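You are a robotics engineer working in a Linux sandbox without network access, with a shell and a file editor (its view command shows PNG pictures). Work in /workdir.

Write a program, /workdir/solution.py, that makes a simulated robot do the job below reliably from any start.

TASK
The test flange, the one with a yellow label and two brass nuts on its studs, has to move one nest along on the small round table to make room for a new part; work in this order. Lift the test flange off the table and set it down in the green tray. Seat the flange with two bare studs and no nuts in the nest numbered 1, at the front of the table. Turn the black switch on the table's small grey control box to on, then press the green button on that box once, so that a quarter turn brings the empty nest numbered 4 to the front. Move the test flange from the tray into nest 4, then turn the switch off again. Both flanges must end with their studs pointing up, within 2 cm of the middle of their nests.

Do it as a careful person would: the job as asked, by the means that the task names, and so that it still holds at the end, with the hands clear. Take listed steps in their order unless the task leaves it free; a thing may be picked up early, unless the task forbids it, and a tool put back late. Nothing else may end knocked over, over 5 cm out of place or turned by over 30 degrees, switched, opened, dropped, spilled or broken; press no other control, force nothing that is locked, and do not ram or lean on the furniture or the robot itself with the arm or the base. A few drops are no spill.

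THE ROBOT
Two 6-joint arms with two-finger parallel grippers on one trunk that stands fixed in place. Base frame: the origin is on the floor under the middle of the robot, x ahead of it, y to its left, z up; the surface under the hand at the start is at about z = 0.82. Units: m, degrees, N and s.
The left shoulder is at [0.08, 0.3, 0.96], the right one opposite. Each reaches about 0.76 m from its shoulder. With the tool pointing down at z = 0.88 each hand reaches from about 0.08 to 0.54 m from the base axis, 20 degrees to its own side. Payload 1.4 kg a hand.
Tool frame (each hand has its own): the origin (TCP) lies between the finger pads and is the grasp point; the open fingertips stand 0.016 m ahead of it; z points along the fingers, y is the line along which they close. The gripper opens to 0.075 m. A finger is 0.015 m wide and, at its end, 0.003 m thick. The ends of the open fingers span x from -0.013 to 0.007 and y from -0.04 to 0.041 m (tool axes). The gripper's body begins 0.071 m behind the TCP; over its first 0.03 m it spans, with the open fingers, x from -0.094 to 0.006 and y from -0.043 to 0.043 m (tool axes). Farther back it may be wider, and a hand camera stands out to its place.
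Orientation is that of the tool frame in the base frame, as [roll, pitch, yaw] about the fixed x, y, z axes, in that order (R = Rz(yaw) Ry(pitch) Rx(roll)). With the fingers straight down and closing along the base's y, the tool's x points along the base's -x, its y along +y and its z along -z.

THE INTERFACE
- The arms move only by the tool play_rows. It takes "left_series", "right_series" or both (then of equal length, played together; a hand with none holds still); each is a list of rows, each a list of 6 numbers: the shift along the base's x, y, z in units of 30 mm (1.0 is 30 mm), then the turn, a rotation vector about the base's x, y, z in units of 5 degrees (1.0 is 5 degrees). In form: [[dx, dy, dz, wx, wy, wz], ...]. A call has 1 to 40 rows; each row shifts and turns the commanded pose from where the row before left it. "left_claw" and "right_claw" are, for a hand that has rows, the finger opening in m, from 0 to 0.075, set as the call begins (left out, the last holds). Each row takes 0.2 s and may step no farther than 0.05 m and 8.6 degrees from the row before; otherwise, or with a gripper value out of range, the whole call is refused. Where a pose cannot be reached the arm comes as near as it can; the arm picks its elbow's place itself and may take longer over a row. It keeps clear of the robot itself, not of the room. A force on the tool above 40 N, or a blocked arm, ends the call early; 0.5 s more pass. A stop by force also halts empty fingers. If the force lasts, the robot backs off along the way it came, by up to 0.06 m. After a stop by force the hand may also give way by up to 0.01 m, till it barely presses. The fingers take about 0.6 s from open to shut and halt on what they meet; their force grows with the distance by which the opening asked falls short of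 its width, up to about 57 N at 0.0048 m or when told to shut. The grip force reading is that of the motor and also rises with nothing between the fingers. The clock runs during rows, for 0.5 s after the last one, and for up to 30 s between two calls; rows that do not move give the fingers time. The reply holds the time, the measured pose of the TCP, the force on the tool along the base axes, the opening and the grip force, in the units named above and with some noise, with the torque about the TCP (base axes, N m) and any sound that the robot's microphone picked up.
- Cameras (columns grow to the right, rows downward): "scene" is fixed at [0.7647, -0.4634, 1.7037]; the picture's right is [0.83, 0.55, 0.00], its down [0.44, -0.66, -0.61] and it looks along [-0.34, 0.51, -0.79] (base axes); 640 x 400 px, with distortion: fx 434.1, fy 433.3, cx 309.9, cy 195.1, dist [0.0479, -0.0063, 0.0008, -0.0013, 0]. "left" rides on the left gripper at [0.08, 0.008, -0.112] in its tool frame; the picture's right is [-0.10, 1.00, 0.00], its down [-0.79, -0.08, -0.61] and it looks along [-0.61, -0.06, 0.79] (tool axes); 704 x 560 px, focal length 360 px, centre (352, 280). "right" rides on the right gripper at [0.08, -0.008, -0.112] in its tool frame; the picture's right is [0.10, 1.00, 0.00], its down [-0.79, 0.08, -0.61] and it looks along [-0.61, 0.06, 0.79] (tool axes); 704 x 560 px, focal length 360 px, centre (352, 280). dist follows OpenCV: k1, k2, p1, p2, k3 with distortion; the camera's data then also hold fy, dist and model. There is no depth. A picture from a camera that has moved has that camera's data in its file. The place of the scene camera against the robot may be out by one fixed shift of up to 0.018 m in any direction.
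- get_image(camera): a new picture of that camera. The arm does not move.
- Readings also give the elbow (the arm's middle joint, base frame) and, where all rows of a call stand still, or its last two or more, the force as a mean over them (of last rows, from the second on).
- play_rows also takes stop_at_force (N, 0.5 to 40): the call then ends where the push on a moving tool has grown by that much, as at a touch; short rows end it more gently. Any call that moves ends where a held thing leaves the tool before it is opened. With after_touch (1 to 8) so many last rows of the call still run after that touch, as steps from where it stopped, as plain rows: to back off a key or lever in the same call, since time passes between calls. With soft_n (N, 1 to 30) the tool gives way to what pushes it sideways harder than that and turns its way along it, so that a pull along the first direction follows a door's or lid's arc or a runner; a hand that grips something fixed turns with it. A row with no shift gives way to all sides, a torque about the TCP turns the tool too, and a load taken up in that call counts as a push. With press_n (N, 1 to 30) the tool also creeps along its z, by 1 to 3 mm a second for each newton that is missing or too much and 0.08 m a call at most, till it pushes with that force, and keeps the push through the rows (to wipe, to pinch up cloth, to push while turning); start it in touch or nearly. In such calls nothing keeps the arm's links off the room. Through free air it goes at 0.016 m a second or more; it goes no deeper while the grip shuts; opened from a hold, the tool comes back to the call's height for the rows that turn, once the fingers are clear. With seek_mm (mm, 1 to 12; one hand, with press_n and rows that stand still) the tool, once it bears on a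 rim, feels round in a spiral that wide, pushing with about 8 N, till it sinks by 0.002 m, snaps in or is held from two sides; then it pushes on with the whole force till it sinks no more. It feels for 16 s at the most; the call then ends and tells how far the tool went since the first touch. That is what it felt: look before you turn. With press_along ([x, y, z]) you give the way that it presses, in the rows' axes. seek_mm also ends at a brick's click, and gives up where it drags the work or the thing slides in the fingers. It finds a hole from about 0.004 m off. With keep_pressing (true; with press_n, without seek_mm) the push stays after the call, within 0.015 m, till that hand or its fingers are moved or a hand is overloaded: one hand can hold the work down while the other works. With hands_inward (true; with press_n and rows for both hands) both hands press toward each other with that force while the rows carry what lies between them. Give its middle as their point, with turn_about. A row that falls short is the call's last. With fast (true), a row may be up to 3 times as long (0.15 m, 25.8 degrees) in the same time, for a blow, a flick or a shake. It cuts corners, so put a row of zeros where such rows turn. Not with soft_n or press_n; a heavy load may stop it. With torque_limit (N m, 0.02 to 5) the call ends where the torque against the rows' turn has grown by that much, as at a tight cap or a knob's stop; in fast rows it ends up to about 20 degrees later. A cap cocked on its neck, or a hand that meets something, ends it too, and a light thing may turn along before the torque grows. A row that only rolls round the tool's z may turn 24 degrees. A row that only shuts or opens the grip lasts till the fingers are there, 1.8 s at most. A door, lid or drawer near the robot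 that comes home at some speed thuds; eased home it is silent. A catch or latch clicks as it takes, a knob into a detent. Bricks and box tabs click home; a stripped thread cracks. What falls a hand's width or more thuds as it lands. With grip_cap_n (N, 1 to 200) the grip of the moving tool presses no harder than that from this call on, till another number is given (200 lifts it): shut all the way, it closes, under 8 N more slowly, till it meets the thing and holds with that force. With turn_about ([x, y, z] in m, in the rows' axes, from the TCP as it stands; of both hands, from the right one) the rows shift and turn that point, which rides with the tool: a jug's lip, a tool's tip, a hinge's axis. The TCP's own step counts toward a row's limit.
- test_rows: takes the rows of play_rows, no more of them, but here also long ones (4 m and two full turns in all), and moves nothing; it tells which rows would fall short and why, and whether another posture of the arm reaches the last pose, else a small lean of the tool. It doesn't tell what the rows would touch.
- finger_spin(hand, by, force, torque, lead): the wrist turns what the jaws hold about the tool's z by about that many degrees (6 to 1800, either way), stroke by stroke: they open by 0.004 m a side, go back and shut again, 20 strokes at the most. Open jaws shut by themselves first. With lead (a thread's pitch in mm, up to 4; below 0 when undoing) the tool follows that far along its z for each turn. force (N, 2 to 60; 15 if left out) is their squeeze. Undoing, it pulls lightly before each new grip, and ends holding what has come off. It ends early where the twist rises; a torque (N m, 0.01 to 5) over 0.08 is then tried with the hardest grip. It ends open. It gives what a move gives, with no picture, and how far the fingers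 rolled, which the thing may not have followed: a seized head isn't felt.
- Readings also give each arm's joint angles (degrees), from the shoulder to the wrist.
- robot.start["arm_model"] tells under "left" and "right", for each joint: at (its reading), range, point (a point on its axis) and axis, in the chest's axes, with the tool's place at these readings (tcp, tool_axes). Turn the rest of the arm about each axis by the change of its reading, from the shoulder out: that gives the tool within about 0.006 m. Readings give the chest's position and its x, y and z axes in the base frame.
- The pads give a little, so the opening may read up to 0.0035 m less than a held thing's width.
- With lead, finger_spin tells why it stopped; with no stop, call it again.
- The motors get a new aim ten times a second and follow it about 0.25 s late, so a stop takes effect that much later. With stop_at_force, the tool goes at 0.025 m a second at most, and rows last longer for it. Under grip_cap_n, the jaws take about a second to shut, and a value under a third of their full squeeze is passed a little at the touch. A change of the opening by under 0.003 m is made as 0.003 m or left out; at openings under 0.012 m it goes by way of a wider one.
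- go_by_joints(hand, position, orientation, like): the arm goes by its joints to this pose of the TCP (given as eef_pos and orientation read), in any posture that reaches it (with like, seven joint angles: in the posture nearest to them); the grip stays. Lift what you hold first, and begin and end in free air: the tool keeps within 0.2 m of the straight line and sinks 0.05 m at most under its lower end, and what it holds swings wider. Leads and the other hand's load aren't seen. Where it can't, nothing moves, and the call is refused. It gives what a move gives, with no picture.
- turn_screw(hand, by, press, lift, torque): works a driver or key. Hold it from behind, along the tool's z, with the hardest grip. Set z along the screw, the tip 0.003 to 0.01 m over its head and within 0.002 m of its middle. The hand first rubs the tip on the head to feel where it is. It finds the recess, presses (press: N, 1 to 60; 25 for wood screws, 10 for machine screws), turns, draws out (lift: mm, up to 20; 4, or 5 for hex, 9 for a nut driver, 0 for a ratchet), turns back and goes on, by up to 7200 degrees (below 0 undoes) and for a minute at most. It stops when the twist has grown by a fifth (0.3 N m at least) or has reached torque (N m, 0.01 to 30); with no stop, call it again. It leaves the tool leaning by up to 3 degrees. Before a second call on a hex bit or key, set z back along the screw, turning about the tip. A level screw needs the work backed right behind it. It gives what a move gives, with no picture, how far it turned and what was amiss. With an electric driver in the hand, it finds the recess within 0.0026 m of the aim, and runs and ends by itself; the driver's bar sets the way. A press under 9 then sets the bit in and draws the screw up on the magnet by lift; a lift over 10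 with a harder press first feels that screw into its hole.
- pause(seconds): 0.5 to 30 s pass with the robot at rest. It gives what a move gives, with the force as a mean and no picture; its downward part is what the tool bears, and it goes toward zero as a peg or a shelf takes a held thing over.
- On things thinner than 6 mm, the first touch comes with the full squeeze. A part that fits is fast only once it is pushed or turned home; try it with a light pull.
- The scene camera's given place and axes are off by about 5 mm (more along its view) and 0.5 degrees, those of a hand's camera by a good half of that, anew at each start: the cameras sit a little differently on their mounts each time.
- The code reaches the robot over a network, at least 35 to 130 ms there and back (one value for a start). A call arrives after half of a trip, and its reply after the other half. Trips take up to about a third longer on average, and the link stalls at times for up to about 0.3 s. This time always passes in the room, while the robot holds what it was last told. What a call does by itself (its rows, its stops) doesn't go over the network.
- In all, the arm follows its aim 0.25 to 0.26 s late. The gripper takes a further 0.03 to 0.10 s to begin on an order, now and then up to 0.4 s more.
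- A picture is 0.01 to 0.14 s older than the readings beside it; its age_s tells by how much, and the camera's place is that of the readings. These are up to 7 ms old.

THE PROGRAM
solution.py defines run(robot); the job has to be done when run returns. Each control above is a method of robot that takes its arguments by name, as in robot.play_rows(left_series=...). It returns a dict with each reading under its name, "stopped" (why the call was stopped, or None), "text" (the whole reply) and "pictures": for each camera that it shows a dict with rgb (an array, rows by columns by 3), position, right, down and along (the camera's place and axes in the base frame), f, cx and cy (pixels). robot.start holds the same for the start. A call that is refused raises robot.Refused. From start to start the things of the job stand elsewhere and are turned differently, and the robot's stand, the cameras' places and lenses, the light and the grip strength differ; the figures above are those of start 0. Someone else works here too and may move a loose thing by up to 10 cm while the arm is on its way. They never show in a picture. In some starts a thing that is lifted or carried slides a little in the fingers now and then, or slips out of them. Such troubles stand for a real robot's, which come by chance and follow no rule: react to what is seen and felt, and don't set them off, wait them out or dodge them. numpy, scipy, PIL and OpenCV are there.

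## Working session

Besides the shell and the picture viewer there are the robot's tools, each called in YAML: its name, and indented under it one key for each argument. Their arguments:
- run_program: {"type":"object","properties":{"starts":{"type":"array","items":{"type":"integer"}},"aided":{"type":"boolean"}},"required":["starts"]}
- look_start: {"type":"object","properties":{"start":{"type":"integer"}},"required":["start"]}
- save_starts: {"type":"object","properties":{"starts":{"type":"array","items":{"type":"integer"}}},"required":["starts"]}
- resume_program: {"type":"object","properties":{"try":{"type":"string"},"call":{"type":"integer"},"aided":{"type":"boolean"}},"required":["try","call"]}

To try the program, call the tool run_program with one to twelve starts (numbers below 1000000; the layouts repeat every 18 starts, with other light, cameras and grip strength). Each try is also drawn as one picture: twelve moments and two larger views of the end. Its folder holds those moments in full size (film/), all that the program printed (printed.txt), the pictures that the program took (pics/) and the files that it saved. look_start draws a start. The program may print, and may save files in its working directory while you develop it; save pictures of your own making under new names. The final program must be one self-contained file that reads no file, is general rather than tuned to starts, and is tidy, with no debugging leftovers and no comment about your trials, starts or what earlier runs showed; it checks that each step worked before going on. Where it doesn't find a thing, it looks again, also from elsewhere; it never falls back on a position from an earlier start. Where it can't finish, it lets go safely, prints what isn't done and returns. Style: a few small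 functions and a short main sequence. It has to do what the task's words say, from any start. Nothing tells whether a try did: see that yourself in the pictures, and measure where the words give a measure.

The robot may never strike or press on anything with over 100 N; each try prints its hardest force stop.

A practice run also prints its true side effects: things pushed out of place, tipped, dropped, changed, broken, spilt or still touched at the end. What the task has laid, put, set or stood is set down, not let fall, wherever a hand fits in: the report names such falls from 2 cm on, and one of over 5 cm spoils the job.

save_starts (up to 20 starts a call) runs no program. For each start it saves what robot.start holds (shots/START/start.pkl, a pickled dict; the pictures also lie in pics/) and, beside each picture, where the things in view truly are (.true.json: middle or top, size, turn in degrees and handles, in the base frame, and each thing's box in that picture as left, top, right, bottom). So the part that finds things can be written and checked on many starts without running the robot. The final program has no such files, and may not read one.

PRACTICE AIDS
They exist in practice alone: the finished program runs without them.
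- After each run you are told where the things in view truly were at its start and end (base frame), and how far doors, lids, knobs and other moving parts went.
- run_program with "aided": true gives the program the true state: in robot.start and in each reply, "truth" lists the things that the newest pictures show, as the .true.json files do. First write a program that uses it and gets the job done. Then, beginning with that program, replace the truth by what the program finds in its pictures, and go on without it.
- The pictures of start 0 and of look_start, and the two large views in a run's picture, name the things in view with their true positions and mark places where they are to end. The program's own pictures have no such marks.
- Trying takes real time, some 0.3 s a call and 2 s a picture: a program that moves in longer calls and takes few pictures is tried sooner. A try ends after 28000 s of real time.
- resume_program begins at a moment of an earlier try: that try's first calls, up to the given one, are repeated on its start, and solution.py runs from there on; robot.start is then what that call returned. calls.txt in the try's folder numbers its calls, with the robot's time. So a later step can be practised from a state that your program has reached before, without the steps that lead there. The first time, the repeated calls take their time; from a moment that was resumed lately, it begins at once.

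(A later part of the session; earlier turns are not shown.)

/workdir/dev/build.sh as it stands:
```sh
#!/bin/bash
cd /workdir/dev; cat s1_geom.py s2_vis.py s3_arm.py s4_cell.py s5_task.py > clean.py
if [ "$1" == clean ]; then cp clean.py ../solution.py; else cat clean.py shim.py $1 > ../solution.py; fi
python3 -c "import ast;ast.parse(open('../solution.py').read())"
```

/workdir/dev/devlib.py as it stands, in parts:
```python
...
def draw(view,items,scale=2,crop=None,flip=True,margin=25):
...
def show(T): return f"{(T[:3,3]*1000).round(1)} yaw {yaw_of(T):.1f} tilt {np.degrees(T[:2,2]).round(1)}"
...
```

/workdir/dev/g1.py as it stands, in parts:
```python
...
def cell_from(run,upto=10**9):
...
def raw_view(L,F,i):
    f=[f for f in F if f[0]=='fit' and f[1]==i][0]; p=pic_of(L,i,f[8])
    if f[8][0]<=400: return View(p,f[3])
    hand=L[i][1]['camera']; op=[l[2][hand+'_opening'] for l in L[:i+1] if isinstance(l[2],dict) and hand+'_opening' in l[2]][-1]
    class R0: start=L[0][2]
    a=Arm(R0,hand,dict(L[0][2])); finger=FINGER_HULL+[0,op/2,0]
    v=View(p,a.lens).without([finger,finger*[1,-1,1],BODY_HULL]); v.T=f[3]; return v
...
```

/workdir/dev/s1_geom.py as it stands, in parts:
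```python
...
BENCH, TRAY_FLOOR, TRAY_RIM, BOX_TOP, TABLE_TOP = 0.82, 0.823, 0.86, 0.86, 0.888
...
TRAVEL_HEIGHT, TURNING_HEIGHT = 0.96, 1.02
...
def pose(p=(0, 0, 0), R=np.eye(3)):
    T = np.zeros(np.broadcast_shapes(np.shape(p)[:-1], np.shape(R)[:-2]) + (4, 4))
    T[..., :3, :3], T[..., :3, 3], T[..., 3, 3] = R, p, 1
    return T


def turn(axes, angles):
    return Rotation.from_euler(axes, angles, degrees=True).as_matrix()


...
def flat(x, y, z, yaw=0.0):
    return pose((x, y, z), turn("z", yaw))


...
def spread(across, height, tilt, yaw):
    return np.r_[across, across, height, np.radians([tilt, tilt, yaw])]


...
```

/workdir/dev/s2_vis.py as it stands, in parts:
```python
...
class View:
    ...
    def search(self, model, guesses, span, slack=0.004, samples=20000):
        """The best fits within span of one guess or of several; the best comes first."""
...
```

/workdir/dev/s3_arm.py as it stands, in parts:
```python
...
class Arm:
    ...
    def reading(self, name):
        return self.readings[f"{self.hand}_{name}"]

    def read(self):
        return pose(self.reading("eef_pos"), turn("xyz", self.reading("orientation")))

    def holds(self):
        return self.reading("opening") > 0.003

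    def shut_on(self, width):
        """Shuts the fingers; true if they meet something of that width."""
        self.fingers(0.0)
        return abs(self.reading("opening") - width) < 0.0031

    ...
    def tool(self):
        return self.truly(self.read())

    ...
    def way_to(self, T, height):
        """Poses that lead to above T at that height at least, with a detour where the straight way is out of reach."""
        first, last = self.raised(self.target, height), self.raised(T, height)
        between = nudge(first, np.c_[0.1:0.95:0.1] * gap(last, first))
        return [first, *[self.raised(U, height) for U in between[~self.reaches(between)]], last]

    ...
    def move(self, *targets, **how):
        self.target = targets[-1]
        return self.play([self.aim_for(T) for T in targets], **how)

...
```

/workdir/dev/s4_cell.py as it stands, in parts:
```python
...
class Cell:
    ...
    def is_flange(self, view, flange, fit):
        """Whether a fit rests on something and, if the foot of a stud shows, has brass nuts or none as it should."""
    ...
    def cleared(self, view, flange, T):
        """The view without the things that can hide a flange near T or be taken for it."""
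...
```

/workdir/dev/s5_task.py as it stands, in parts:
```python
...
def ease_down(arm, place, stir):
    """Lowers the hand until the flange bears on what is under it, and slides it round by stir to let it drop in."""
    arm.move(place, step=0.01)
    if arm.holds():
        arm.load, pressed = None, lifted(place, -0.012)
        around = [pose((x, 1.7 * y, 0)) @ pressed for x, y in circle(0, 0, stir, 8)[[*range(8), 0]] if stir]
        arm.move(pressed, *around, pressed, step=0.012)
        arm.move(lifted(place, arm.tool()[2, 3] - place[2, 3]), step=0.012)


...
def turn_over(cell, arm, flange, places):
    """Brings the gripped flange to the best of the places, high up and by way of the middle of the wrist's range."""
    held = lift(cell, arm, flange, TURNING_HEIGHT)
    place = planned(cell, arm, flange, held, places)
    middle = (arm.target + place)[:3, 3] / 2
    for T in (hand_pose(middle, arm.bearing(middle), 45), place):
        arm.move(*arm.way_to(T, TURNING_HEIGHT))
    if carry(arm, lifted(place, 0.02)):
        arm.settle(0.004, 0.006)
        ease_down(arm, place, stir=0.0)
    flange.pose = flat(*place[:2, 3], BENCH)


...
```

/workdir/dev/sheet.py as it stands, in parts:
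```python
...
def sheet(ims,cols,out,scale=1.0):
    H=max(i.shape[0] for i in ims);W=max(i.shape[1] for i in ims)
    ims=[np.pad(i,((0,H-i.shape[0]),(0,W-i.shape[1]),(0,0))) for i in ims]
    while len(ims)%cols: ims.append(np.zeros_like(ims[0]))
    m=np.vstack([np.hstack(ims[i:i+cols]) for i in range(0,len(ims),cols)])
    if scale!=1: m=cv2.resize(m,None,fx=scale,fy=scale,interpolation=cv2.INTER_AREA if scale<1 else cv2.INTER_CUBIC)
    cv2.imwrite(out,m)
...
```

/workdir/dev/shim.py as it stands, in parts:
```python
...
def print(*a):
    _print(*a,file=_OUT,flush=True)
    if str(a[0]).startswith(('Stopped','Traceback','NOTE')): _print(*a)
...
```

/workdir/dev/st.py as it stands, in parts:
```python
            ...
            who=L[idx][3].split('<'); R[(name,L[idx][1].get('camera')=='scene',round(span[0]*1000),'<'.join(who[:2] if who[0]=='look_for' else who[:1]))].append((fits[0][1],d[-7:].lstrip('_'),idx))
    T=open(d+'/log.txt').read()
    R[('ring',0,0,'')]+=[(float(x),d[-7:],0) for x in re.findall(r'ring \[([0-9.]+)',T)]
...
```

```bash
cd /workdir/dev; ./build.sh >/dev/null; cat d10.py; cat > g9.py <<'E'
exec(open('/workdir/dev/g1.py').read().split("def job")[0])
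ims=[]
for i in (378,381,384,387):
    cell,L,F=cell_from('016_start56',i); v=raw_view(L,F,i)
    best=None
    for yaw,t in ((-91,60),(-91,-60)):
        T=flat(.542,.027,.859,yaw)@pose(R=turn('x',t))@pose((0,0,-.017))
        vv=cell.cleared(v,cell.test,T)
        fs=vv.search(cell.test.model,T,spread(.02,.012,6,8),.003,30000)
        print(i,t,[(show(f.pose),round(f.support,2),round(f.shown,2),cell.is_flange(vv,cell.test,f)) for f in fs[:2]])
        if best is None or fs[0].support>best.support: best=fs[0]
    ims.append(draw(v,[(cell.test.model,best.pose)],scale=2.5,crop=True,flip=True,margin=50))
sheet(ims,2,'/workdir/v/a.png')
E
python3 g9.py
```

```text
# usage: d10.py run:idx,... -> crops about the true flange
exec(open('/workdir/dev/vf.py').read().split("if __name__")[0])
ims=[]
for a in sys.argv[3:]:
    run,idxs=a.split(':'); L,F=load(run)
    for i in eval('['+idxs+']'):
        fs=[f for f in F if f[0]=='fit' and f[1]==i and f[2] in('test','bare')]
        f=max(fs,key=lambda f:f[7][0][1]*f[7][0][2]); v=view_of(L,f); nm='studded test flange' if f[2]=='test' else 'bare studded flange'
        t=[t for l in L[:i+1] if isinstance(l[2],dict) for t in l[2].get('truth',[]) if t['name']==nm][-1]
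        sc=4 if f[8][0]<=400 else 1.2; r=int(sys.argv[2])//2
        im=draw(v,[(MODELS[f[2]],f[7][0][0])],scale=sc,flip=False); u=(v.project(np.array(t['centre']))*sc).astype(int)
        im=np.pad(im,((r,r),(r,r),(0,0)))[max(0,u[1]):u[1]+2*r,max(0,u[0]):u[0]+2*r]
        im=im if sc==4 else im[::-1,::-1].copy(); cv2.putText(im,f"{run[-2:]} {i} {f[7][0][1]:.2f}",(5,18),0,.6,(0,255,255),2); ims.append(im)
sheet(ims,int(sys.argv[1]),'/workdir/v/a.png')
378 60 [('[548.   21.  850.6] yaw -84.1 tilt [-47.8  -2.1]', np.float64(0.36), np.float64(0.84), np.False_), ('[548.9  21.9 850.7] yaw -86.9 tilt [-46.9   1.7]', np.float64(0.36), np.float64(0.83), np.False_)]
378 -60 [('[512.5  35.2 843.9] yaw -99.1 tilt [47.  -9.3]', np.float64(0.28), np.float64(1.0), False), ('[517.2  24.6 851. ] yaw -82.2 tilt [48.9  9.6]', np.float64(0.26), np.float64(0.92), False)]
381 60 [('[552.8  22.1 847.4] yaw -87.8 tilt [-48.7   3.8]', np.float64(0.44), np.float64(0.93), np.True_), ('[551.8  22.4 848.1] yaw -86.8 tilt [-48.5   2.7]', np.float64(0.41), np.float64(0.93), np.True_)]
381 -60 [('[508.1  24.5 845.6] yaw -99.3 tilt [46.  -9.1]', np.float64(0.29), np.float64(1.0), False), ('[513.   33.7 840.4] yaw -101.5 tilt [ 45.5 -11.1]', np.float64(0.26), np.float64(1.0), False)]
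384 60 [('[543.7  28.  857.5] yaw -82.0 tilt [-49.2  -3.7]', np.float64(0.41), np.float64(0.93), np.True_), ('[543.6  28.1 857.6] yaw -82.0 tilt [-49.1  -3.7]', np.float64(0.41), np.float64(0.93), np.True_)]
384 -60 [('[514.1  44.8 845.4] yaw -98.3 tilt [46.1 -8.8]', np.float64(0.29), np.float64(1.0), False), ('[513.4  38.6 844.4] yaw -98.3 tilt [46.2 -8.5]', np.float64(0.27), np.float64(1.0), False)]
387 60 [('[556.   22.9 845. ] yaw -87.0 tilt [-48.9   3.4]', np.float64(0.48), np.float64(0.94), np.True_), ('[548.6  23.9 850.9] yaw -81.9 tilt [-47.8  -2.3]', np.float64(0.45), np.float64(0.93), np.True_)]
387 -60 [('[506.1  17.5 839.4] yaw -95.0 tilt [46.8 -4.4]', np.float64(0.27), np.float64(1.0), False), ('[505.5  17.2 839.6] yaw -94.8 tilt [46.6 -4.3]', np.float64(0.26), np.float64(1.0), False)]
```

View /workdir/v/a.png

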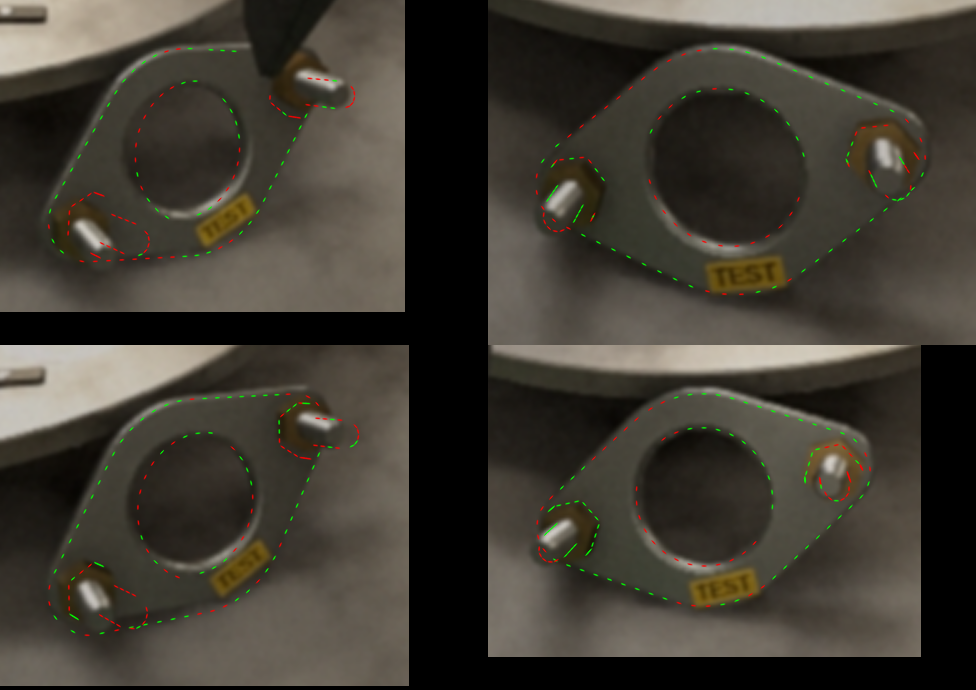

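```bash
cd /workdir/runs; for d in 01[3-6]_*; do grep -H "shut_on<put_right\|fingers<put_right<\(pick\|transfer\)\|lift<turn_over\|ease_down<turn_over\|NOTE put_right\|NOTE   ->" $d/log.txt | sed -E 's/err=.*op=/op=/; s/\/log.txt//' | awk '!(/ease_down/ && prev ~ /ease_down/){print} {prev=$0}' | cut -c1-130; done | grep -v "^013" | head -130
```

```text
014_start60:NOTE put_right #48 bare [ 345.4 -229.   848.6] yaw -93.7 tilt 138.1
014_start60:#61 l t=137 move<lift<turn_over to=[ 310 -202 1020] h=-94 l=49 op=5.9   
014_start60:#65 l t=145 move<ease_down<turn_over to=[431 -54 859] h=-30 l=55 op=5.9   
014_start60:NOTE   -> #73 [416.7 -71.7 821.9] yaw 148.8 tilt 1.0
015_start55:NOTE put_right #40 test [545.8  63.2 847.9] yaw -122.3 tilt 138.5
015_start55:#59 l t=193 fingers<shut_on<put_right to=[535  88 864] h=-121 l=49 op=5.7   
015_start55:#60 l t=196 move<lift<turn_over to=[ 535   88 1020] h=-121 l=49 op=5.7   
015_start55:#68 l t=208 move<ease_down<turn_over to=[461 219 859] h=-16 l=42 op=5.7   
015_start55:NOTE   -> #77 [473.8 175.8 823.4] yaw -175.3 tilt 0.5
015_start55:NOTE put_right #137 bare [536.8  21.3 849.1] yaw -97.6 tilt 137.6
015_start55:#153 r t=388 fingers<shut_on<put_right to=[516   9 865] h=85 l=58 op=5.9   
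015_start55:#154 r t=392 move<lift<turn_over to=[ 516    9 1020] h=85 l=58 op=5.9   
015_start55:#157 r t=400 move<ease_down<turn_over to=[ 462 -138  857] h=15 l=64 op=5.9   
015_start55:NOTE   -> #164 [ 461.5 -113.1  818.8] yaw -177.9 tilt 0.7
015_start57:NOTE put_right #59 test [539.2  51.4 853.2] yaw -81.2 tilt 111.4
015_start57:#116 r t=584 fingers<shut_on<put_right to=[541  43 881] h=90 l=61 op=5.9   
015_start57:#117 r t=587 move<lift<turn_over to=[ 540   44 1020] h=90 l=61 op=5.9   
015_start57:#121 r t=596 move<ease_down<turn_over to=[473 171 861] h=45 l=64 op=5.9   
015_start57:NOTE   -> #129 [449.3 174.4 821.8] yaw 23.7 tilt 0.4
015_start57:NOTE put_right #209 bare [431.4 -62.3 847.5] yaw 131.5 tilt 137.0
015_start57:#222 l t=814 fingers<shut_on<put_right to=[449 -48 867] h=-46 l=51 op=5.9   
015_start57:#223 l t=817 move<lift<turn_over to=[ 407  -10 1020] h=-46 l=51 op=5.9   
015_start57:#226 l t=825 move<ease_down<turn_over to=[393 -86 858] h=-60 l=57 op=5.9   
015_start57:NOTE   -> #234 [407.1 -69.3 821.1] yaw 109.9 tilt 1.0
015_start70:NOTE put_right #100 bare [433.9 -71.6 850.3] yaw 158.2 tilt 139.8
015_start70:#109 l t=223 fingers<shut_on<put_right to=[445 -51 868] h=-19 l=58 op=5.8   
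015_start70:#110 l t=226 move<lift<turn_over to=[ 445  -51 1020] h=-19 l=58 op=5.8   
015_start70:#113 l t=234 move<ease_down<turn_over to=[343 -98 857] h=-46 l=63 op=5.8   
015_start70:NOTE   -> #121 [352.8 -72.8 821.3] yaw 121.1 tilt 0.6
015_start70:NOTE put_right #224 test [502.2  63.9 848.5] yaw 82.1 tilt 137.9
015_start70:#235 l t=468 fingers<shut_on<put_right to=[509 108 851] h=-10 l=52 op=46.4   
015_start70:NOTE   -> #240 [504.   72.7 848.7] yaw 70.1 tilt 138.3
015_start70:NOTE put_right #240 test [504.   72.7 848.7] yaw 70.1 tilt 138.3
015_start70:#251 l t=526 fingers<shut_on<put_right to=[510 112 852] h=-12 l=52 op=44.3   
015_start70:NOTE   -> #256 [501.9  72.1 849.7] yaw 74.9 tilt 137.7
015_start70:NOTE put_right #256 test [501.9  72.1 849.7] yaw 74.9 tilt 137.7
015_start70:#265 l t=581 fingers<shut_on<put_right to=[515 111 844] h=-19 l=52 op=42.1   
015_start70:NOTE   -> #271 [508.8  64.5 820.2] yaw 43.9 tilt 0.7
015_start71:NOTE put_right #40 test [552.2  67.7 848.1] yaw -122.5 tilt 138.8
015_start71:#59 l t=183 fingers<shut_on<put_right to=[531  80 866] h=57 l=49 op=5.9   
015_start71:#60 l t=186 move<lift<turn_over to=[ 531   80 1020] h=57 l=49 op=5.9   
015_start71:#63 l t=195 move<ease_down<turn_over to=[463 161 862] h=-45 l=43 op=5.9   
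015_start71:NOTE   -> #70 [484.1 178.2 822.2] yaw 130.0 tilt 1.1
015_start71:NOTE put_right #164 bare [610.2  -3.9 855.6] yaw -89.2 tilt 111.9
015_start72:NOTE put_right #104 bare [482.7 -80.5 847.9] yaw -54.5 tilt 137.0
015_start72:#119 r t=280 fingers<shut_on<put_right to=[463 -92 867] h=-52 l=47 op=6.0   
015_start72:#120 r t=283 move<lift<turn_over to=[ 463  -92 1020] h=-52 l=47 op=6.0   
015_start72:#124 r t=292 move<ease_down<turn_over to=[ 360 -104  859] h=30 l=55 op=6.0   
015_start72:NOTE   -> #133 [ 377.7 -118.1  816.5] yaw 32.0 tilt 1.3
015_start73:NOTE put_right #31 test [537.1  76.  848.3] yaw 63.1 tilt 138.1
015_start73:#39 l t=97 fingers<shut_on<put_right to=[518  44 850] h=-31 l=52 op=40.3   
015_start73:NOTE   -> #44 [545.5  77.4 850.4] yaw 51.7 tilt 137.3
015_start73:NOTE put_right #44 test [545.5  77.4 850.4] yaw 51.7 tilt 137.3
015_start73:#53 l t=139 fingers<shut_on<put_right to=[521  44 849] h=-34 l=52 op=40.2   
015_start73:NOTE   -> #58 [551.3  75.8 851.2] yaw 43.6 tilt 136.6
015_start73:NOTE put_right #58 test [551.3  75.8 851.2] yaw 43.6 tilt 136.6
015_start73:#66 l t=182 fingers<shut_on<put_right to=[578 106 852] h=-43 l=43 op=40.6   
015_start73:NOTE   -> #71 [553.5  72.3 850.2] yaw 53.1 tilt 137.9
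015_start73:NOTE put_right #71 test [553.5  72.3 850.2] yaw 53.1 tilt 137.9
015_start73:#78 l t=221 fingers<shut_on<put_right to=[581 103 851] h=-45 l=43 op=40.1   
015_start73:NOTE   -> #83 [556.9  72.4 850.9] yaw 49.5 tilt 137.8
015_start73:NOTE put_right #83 test [556.9  72.4 850.9] yaw 49.5 tilt 137.8
015_start73:#91 l t=262 fingers<shut_on<put_right to=[532  41 849] h=-35 l=52 op=40.4   
015_start73:NOTE   -> #96 [562.1  72.2 850.6] yaw 46.8 tilt 137.1
015_start73:NOTE put_right #96 test [562.1  72.2 850.6] yaw 46.8 tilt 137.1
015_start73:#106 l t=300 fingers<shut_on<put_right to=[532  45 853] h=-45 l=53 op=39.5   
015_start73:NOTE   -> #111 [562.9  67.8 850.7] yaw 41.7 tilt 137.0
015_start73:NOTE put_right #111 test [562.9  67.8 850.7] yaw 41.7 tilt 137.0
015_start73:#122 r t=342 fingers<shut_on<put_right to=[567  42 867] h=41 l=58 op=5.9   
015_start73:#123 r t=346 move<lift<turn_over to=[ 524   13 1020] h=41 l=58 op=5.9   
015_start73:#126 r t=353 move<ease_down<turn_over to=[431 166 856] h=62 l=63 op=5.9   
015_start73:NOTE   -> #134 [448.3 164.6 824.9] yaw 78.3 tilt 0.5
015_start73:NOTE put_right #211 bare [512.7 -85.  848.2] yaw 131.4 tilt 138.4
015_start73:#221 l t=550 fingers<shut_on<put_right to=[522 -61 863] h=-46 l=59 op=5.9   
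015_start73:#222 l t=553 move<lift<turn_over to=[ 489  -35 1020] h=-46 l=59 op=5.8   
015_start73:#226 l t=561 move<ease_down<turn_over to=[446 -76 856] h=-45 l=63 op=5.8   
015_start73:NOTE   -> #234 [476.5 -58.  819.6] yaw 125.8 tilt 0.9
015_start73:NOTE put_right #257 bare [546.4 -11.  847.6] yaw -98.3 tilt 137.8
015_start73:#265 r t=652 fingers<shut_on<put_right to=[521  -8 867] h=82 l=48 op=5.8   
015_start73:#266 r t=655 move<lift<turn_over to=[ 521   -8 1020] h=82 l=48 op=5.8   
015_start73:#269 r t=663 move<ease_down<turn_over to=[473 -95 858] h=-0 l=55 op=5.8   
015_start73:NOTE   -> #276 [467.2 -78.5 820.4] yaw -6.4 tilt 0.8
015_start73:NOTE put_right #357 test [584.  103.4 848.5] yaw -135.3 tilt 138.4
015_start73:#378 l t=938 fingers<shut_on<put_right to=[576 112 880] h=-90 l=48 op=5.6   
015_start73:#379 l t=941 move<lift<turn_over to=[ 576  112 1020] h=-90 l=48 op=5.6   
015_start73:#383 l t=951 move<ease_down<turn_over to=[471 213 857] h=-1 l=53 op=5.6   
015_start73:NOTE   -> #390 [452.7 183.3 821.8] yaw 159.9 tilt 1.1
016_start56:NOTE put_right #138 bare [ 409.4 -131.8  848.2] yaw -145.5 tilt 137.6
016_start56:#145 r t=313 fingers<shut_on<put_right to=[ 398 -111  867] h=38 l=46 op=5.8   
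016_start56:#146 r t=317 move<lift<turn_over to=[ 382 -169 1020] h=38 l=46 op=5.8   
016_start56:#151 r t=326 move<ease_down<turn_over to=[408 -99 859] h=0 l=54 op=5.8   
016_start56:NOTE   -> #158 [408.4 -83.6 820.6] yaw -5.5 tilt 0.5
016_start56:NOTE put_right #214 bare [575.3 -45.2 848.6] yaw -69.0 tilt 61.1
016_start56:#252 r t=746 fingers<shut_on<put_right to=[544  -9 864] h=27 l=42 op=0.0   
016_start56:NOTE   -> #278 [544.2 -49.2 848.7] yaw -89.8 tilt 137.1
016_start56:NOTE put_right #278 bare [544.2 -49.2 848.7] yaw -89.8 tilt 137.1
016_start56:#295 l t=906 fingers<shut_on<put_right to=[519 -52 866] h=-89 l=48 op=5.8   
016_start56:#296 l t=909 move<lift<turn_over to=[ 519  -52 1020] h=-89 l=48 op=5.8   
016_start56:#300 l t=918 move<ease_down<turn_over to=[419 -52 860] h=-14 l=54 op=5.8   
016_start56:NOTE   -> #308 [405.5 -72.6 819.8] yaw 164.7 tilt 0.4
016_start56:NOTE put_right #381 test [551.4  20.2 848.4] yaw 100.5 tilt 138.5
016_start56:#392 l t=1144 fingers<shut_on<put_right to=[540 -13 872] h=-2 l=41 op=37.0   
016_start56:#393 l t=1147 move<lift<turn_over to=[ 529  -13 1020] h=-2 l=41 op=0.0   
016_start70:NOTE put_right #30 test [376.5   5.8 846.9] yaw 99.6 tilt 138.8
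016_start70:#38 r t=108 fingers<shut_on<put_right to=[370  43 851] h=10 l=33 op=45.4   
016_start70:NOTE   -> #44 [374.8   4.9 847.8] yaw 96.8 tilt 136.0
016_start70:NOTE put_right #44 test [374.8   4.9 847.8] yaw 96.8 tilt 136.0
016_start72:NOTE put_right #98 bare [475.3 -68.5 848.1] yaw -68.5 tilt 137.1
016_start72:#108 r t=210 fingers<shut_on<put_right to=[454 -80 867] h=-66 l=47 op=5.7   
016_start72:#109 r t=213 move<lift<turn_over to=[ 454  -80 1020] h=-66 l=47 op=5.7   
016_start72:#113 r t=222 move<ease_down<turn_over to=[ 355 -108  858] h=45 l=55 op=5.7   
016_start72:NOTE   -> #120 [ 385.  -135.8  820.4] yaw 41.8 tilt 1.6
016_start73:NOTE put_right #29 test [620.   97.2 855.8] yaw -96.8 tilt 100.6
016_start73:#39 l t=106 fingers<shut_on<put_right to=[624 139 857] h=-6 l=49 op=0.0   
016_start73:NOTE   -> #44 [611.8  91.8 849.7] yaw 17.7 tilt 137.1
016_start73:NOTE put_right #44 test [611.8  91.8 849.7] yaw 17.7 tilt 137.1
016_start73:#53 l t=160 fingers<shut_on<put_right to=[576  79 848] h=-70 l=43 op=41.2   
016_start73:#54 l t=164 move<lift<turn_over to=[ 539   90 1020] h=-70 l=43 op=41.2   
016_start73:#58 l t=173 move<ease_down<turn_over to=[394 160 853] h=-104 l=42 op=41.2   
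016_start73:NOTE   -> #65 [431.7 140.  848.2] yaw -20.2 tilt 138.0
016_start73:NOTE put_right #65 test [431.7 140.  848.2] yaw -20.2 tilt 138.0
016_start73:#71 l t=211 fingers<shut_on<put_right to=[422 118 867] h=-18 l=48 op=5.9   
016_start73:#72 l t=214 move<lift<turn_over to=[ 399  186 1020] h=-18 l=48 op=5.9   
016_start73:#76 l t=223 move<ease_down<turn_over to=[438 174 860] h=-15 l=55 op=5.8   
016_start73:NOTE   -> #83 [426.6 149.7 822.9] yaw 170.6 tilt 1.1
016_start73:NOTE put_right #238 test [562.9  73.5 848.6] yaw -99.7 tilt 137.5
016_start73:#257 r t=610 fingers<shut_on<put_right to=[536  78 866] h=73 l=62 op=5.8   
016_start73:#258 r t=614 move<lift<turn_over to=[ 536   78 1020] h=73 l=62 op=5.8   
016_start73:#262 r t=622 move<ease_down<turn_over to=[544 -31 858] h=30 l=64 op=5.8   
016_start73:NOTE   -> #270 [518.1 -18.  820.2] yaw 17.1 tilt 1.0
```

```bash
cd /workdir/dev; python3 - <<'E'
def sub(f,a,b):
    s=open(f).read(); assert s.count(a)==1,(f,a,s.count(a)); open(f,'w').write(s.replace(a,b))
sub('s3_arm.py','''abs(self.reading("opening") - width) < 0.0031''','''abs(self.reading("opening") - width) < max(0.0031, width / 5)''')
sub('s3_arm.py',"true if they meet something of that width.","true if they meet something of about that width.")
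sub('s5_task.py','''        arm.move(*arm.way_to(T, TURNING_HEIGHT))
''','''        if arm.holds():
            arm.move(*arm.way_to(T, TURNING_HEIGHT))
''')
sub('s5_task.py',"flange.pose = flat(*place[:2, 3], BENCH)","flange.pose = flat(*(arm.tool() @ held)[:2, 3], BENCH)")
E
mkdir -p old/v13; cp s1_geom.py s2_vis.py s3_arm.py s4_cell.py s5_task.py old/v13/; ./build.sh
```

```text
(no output)
```

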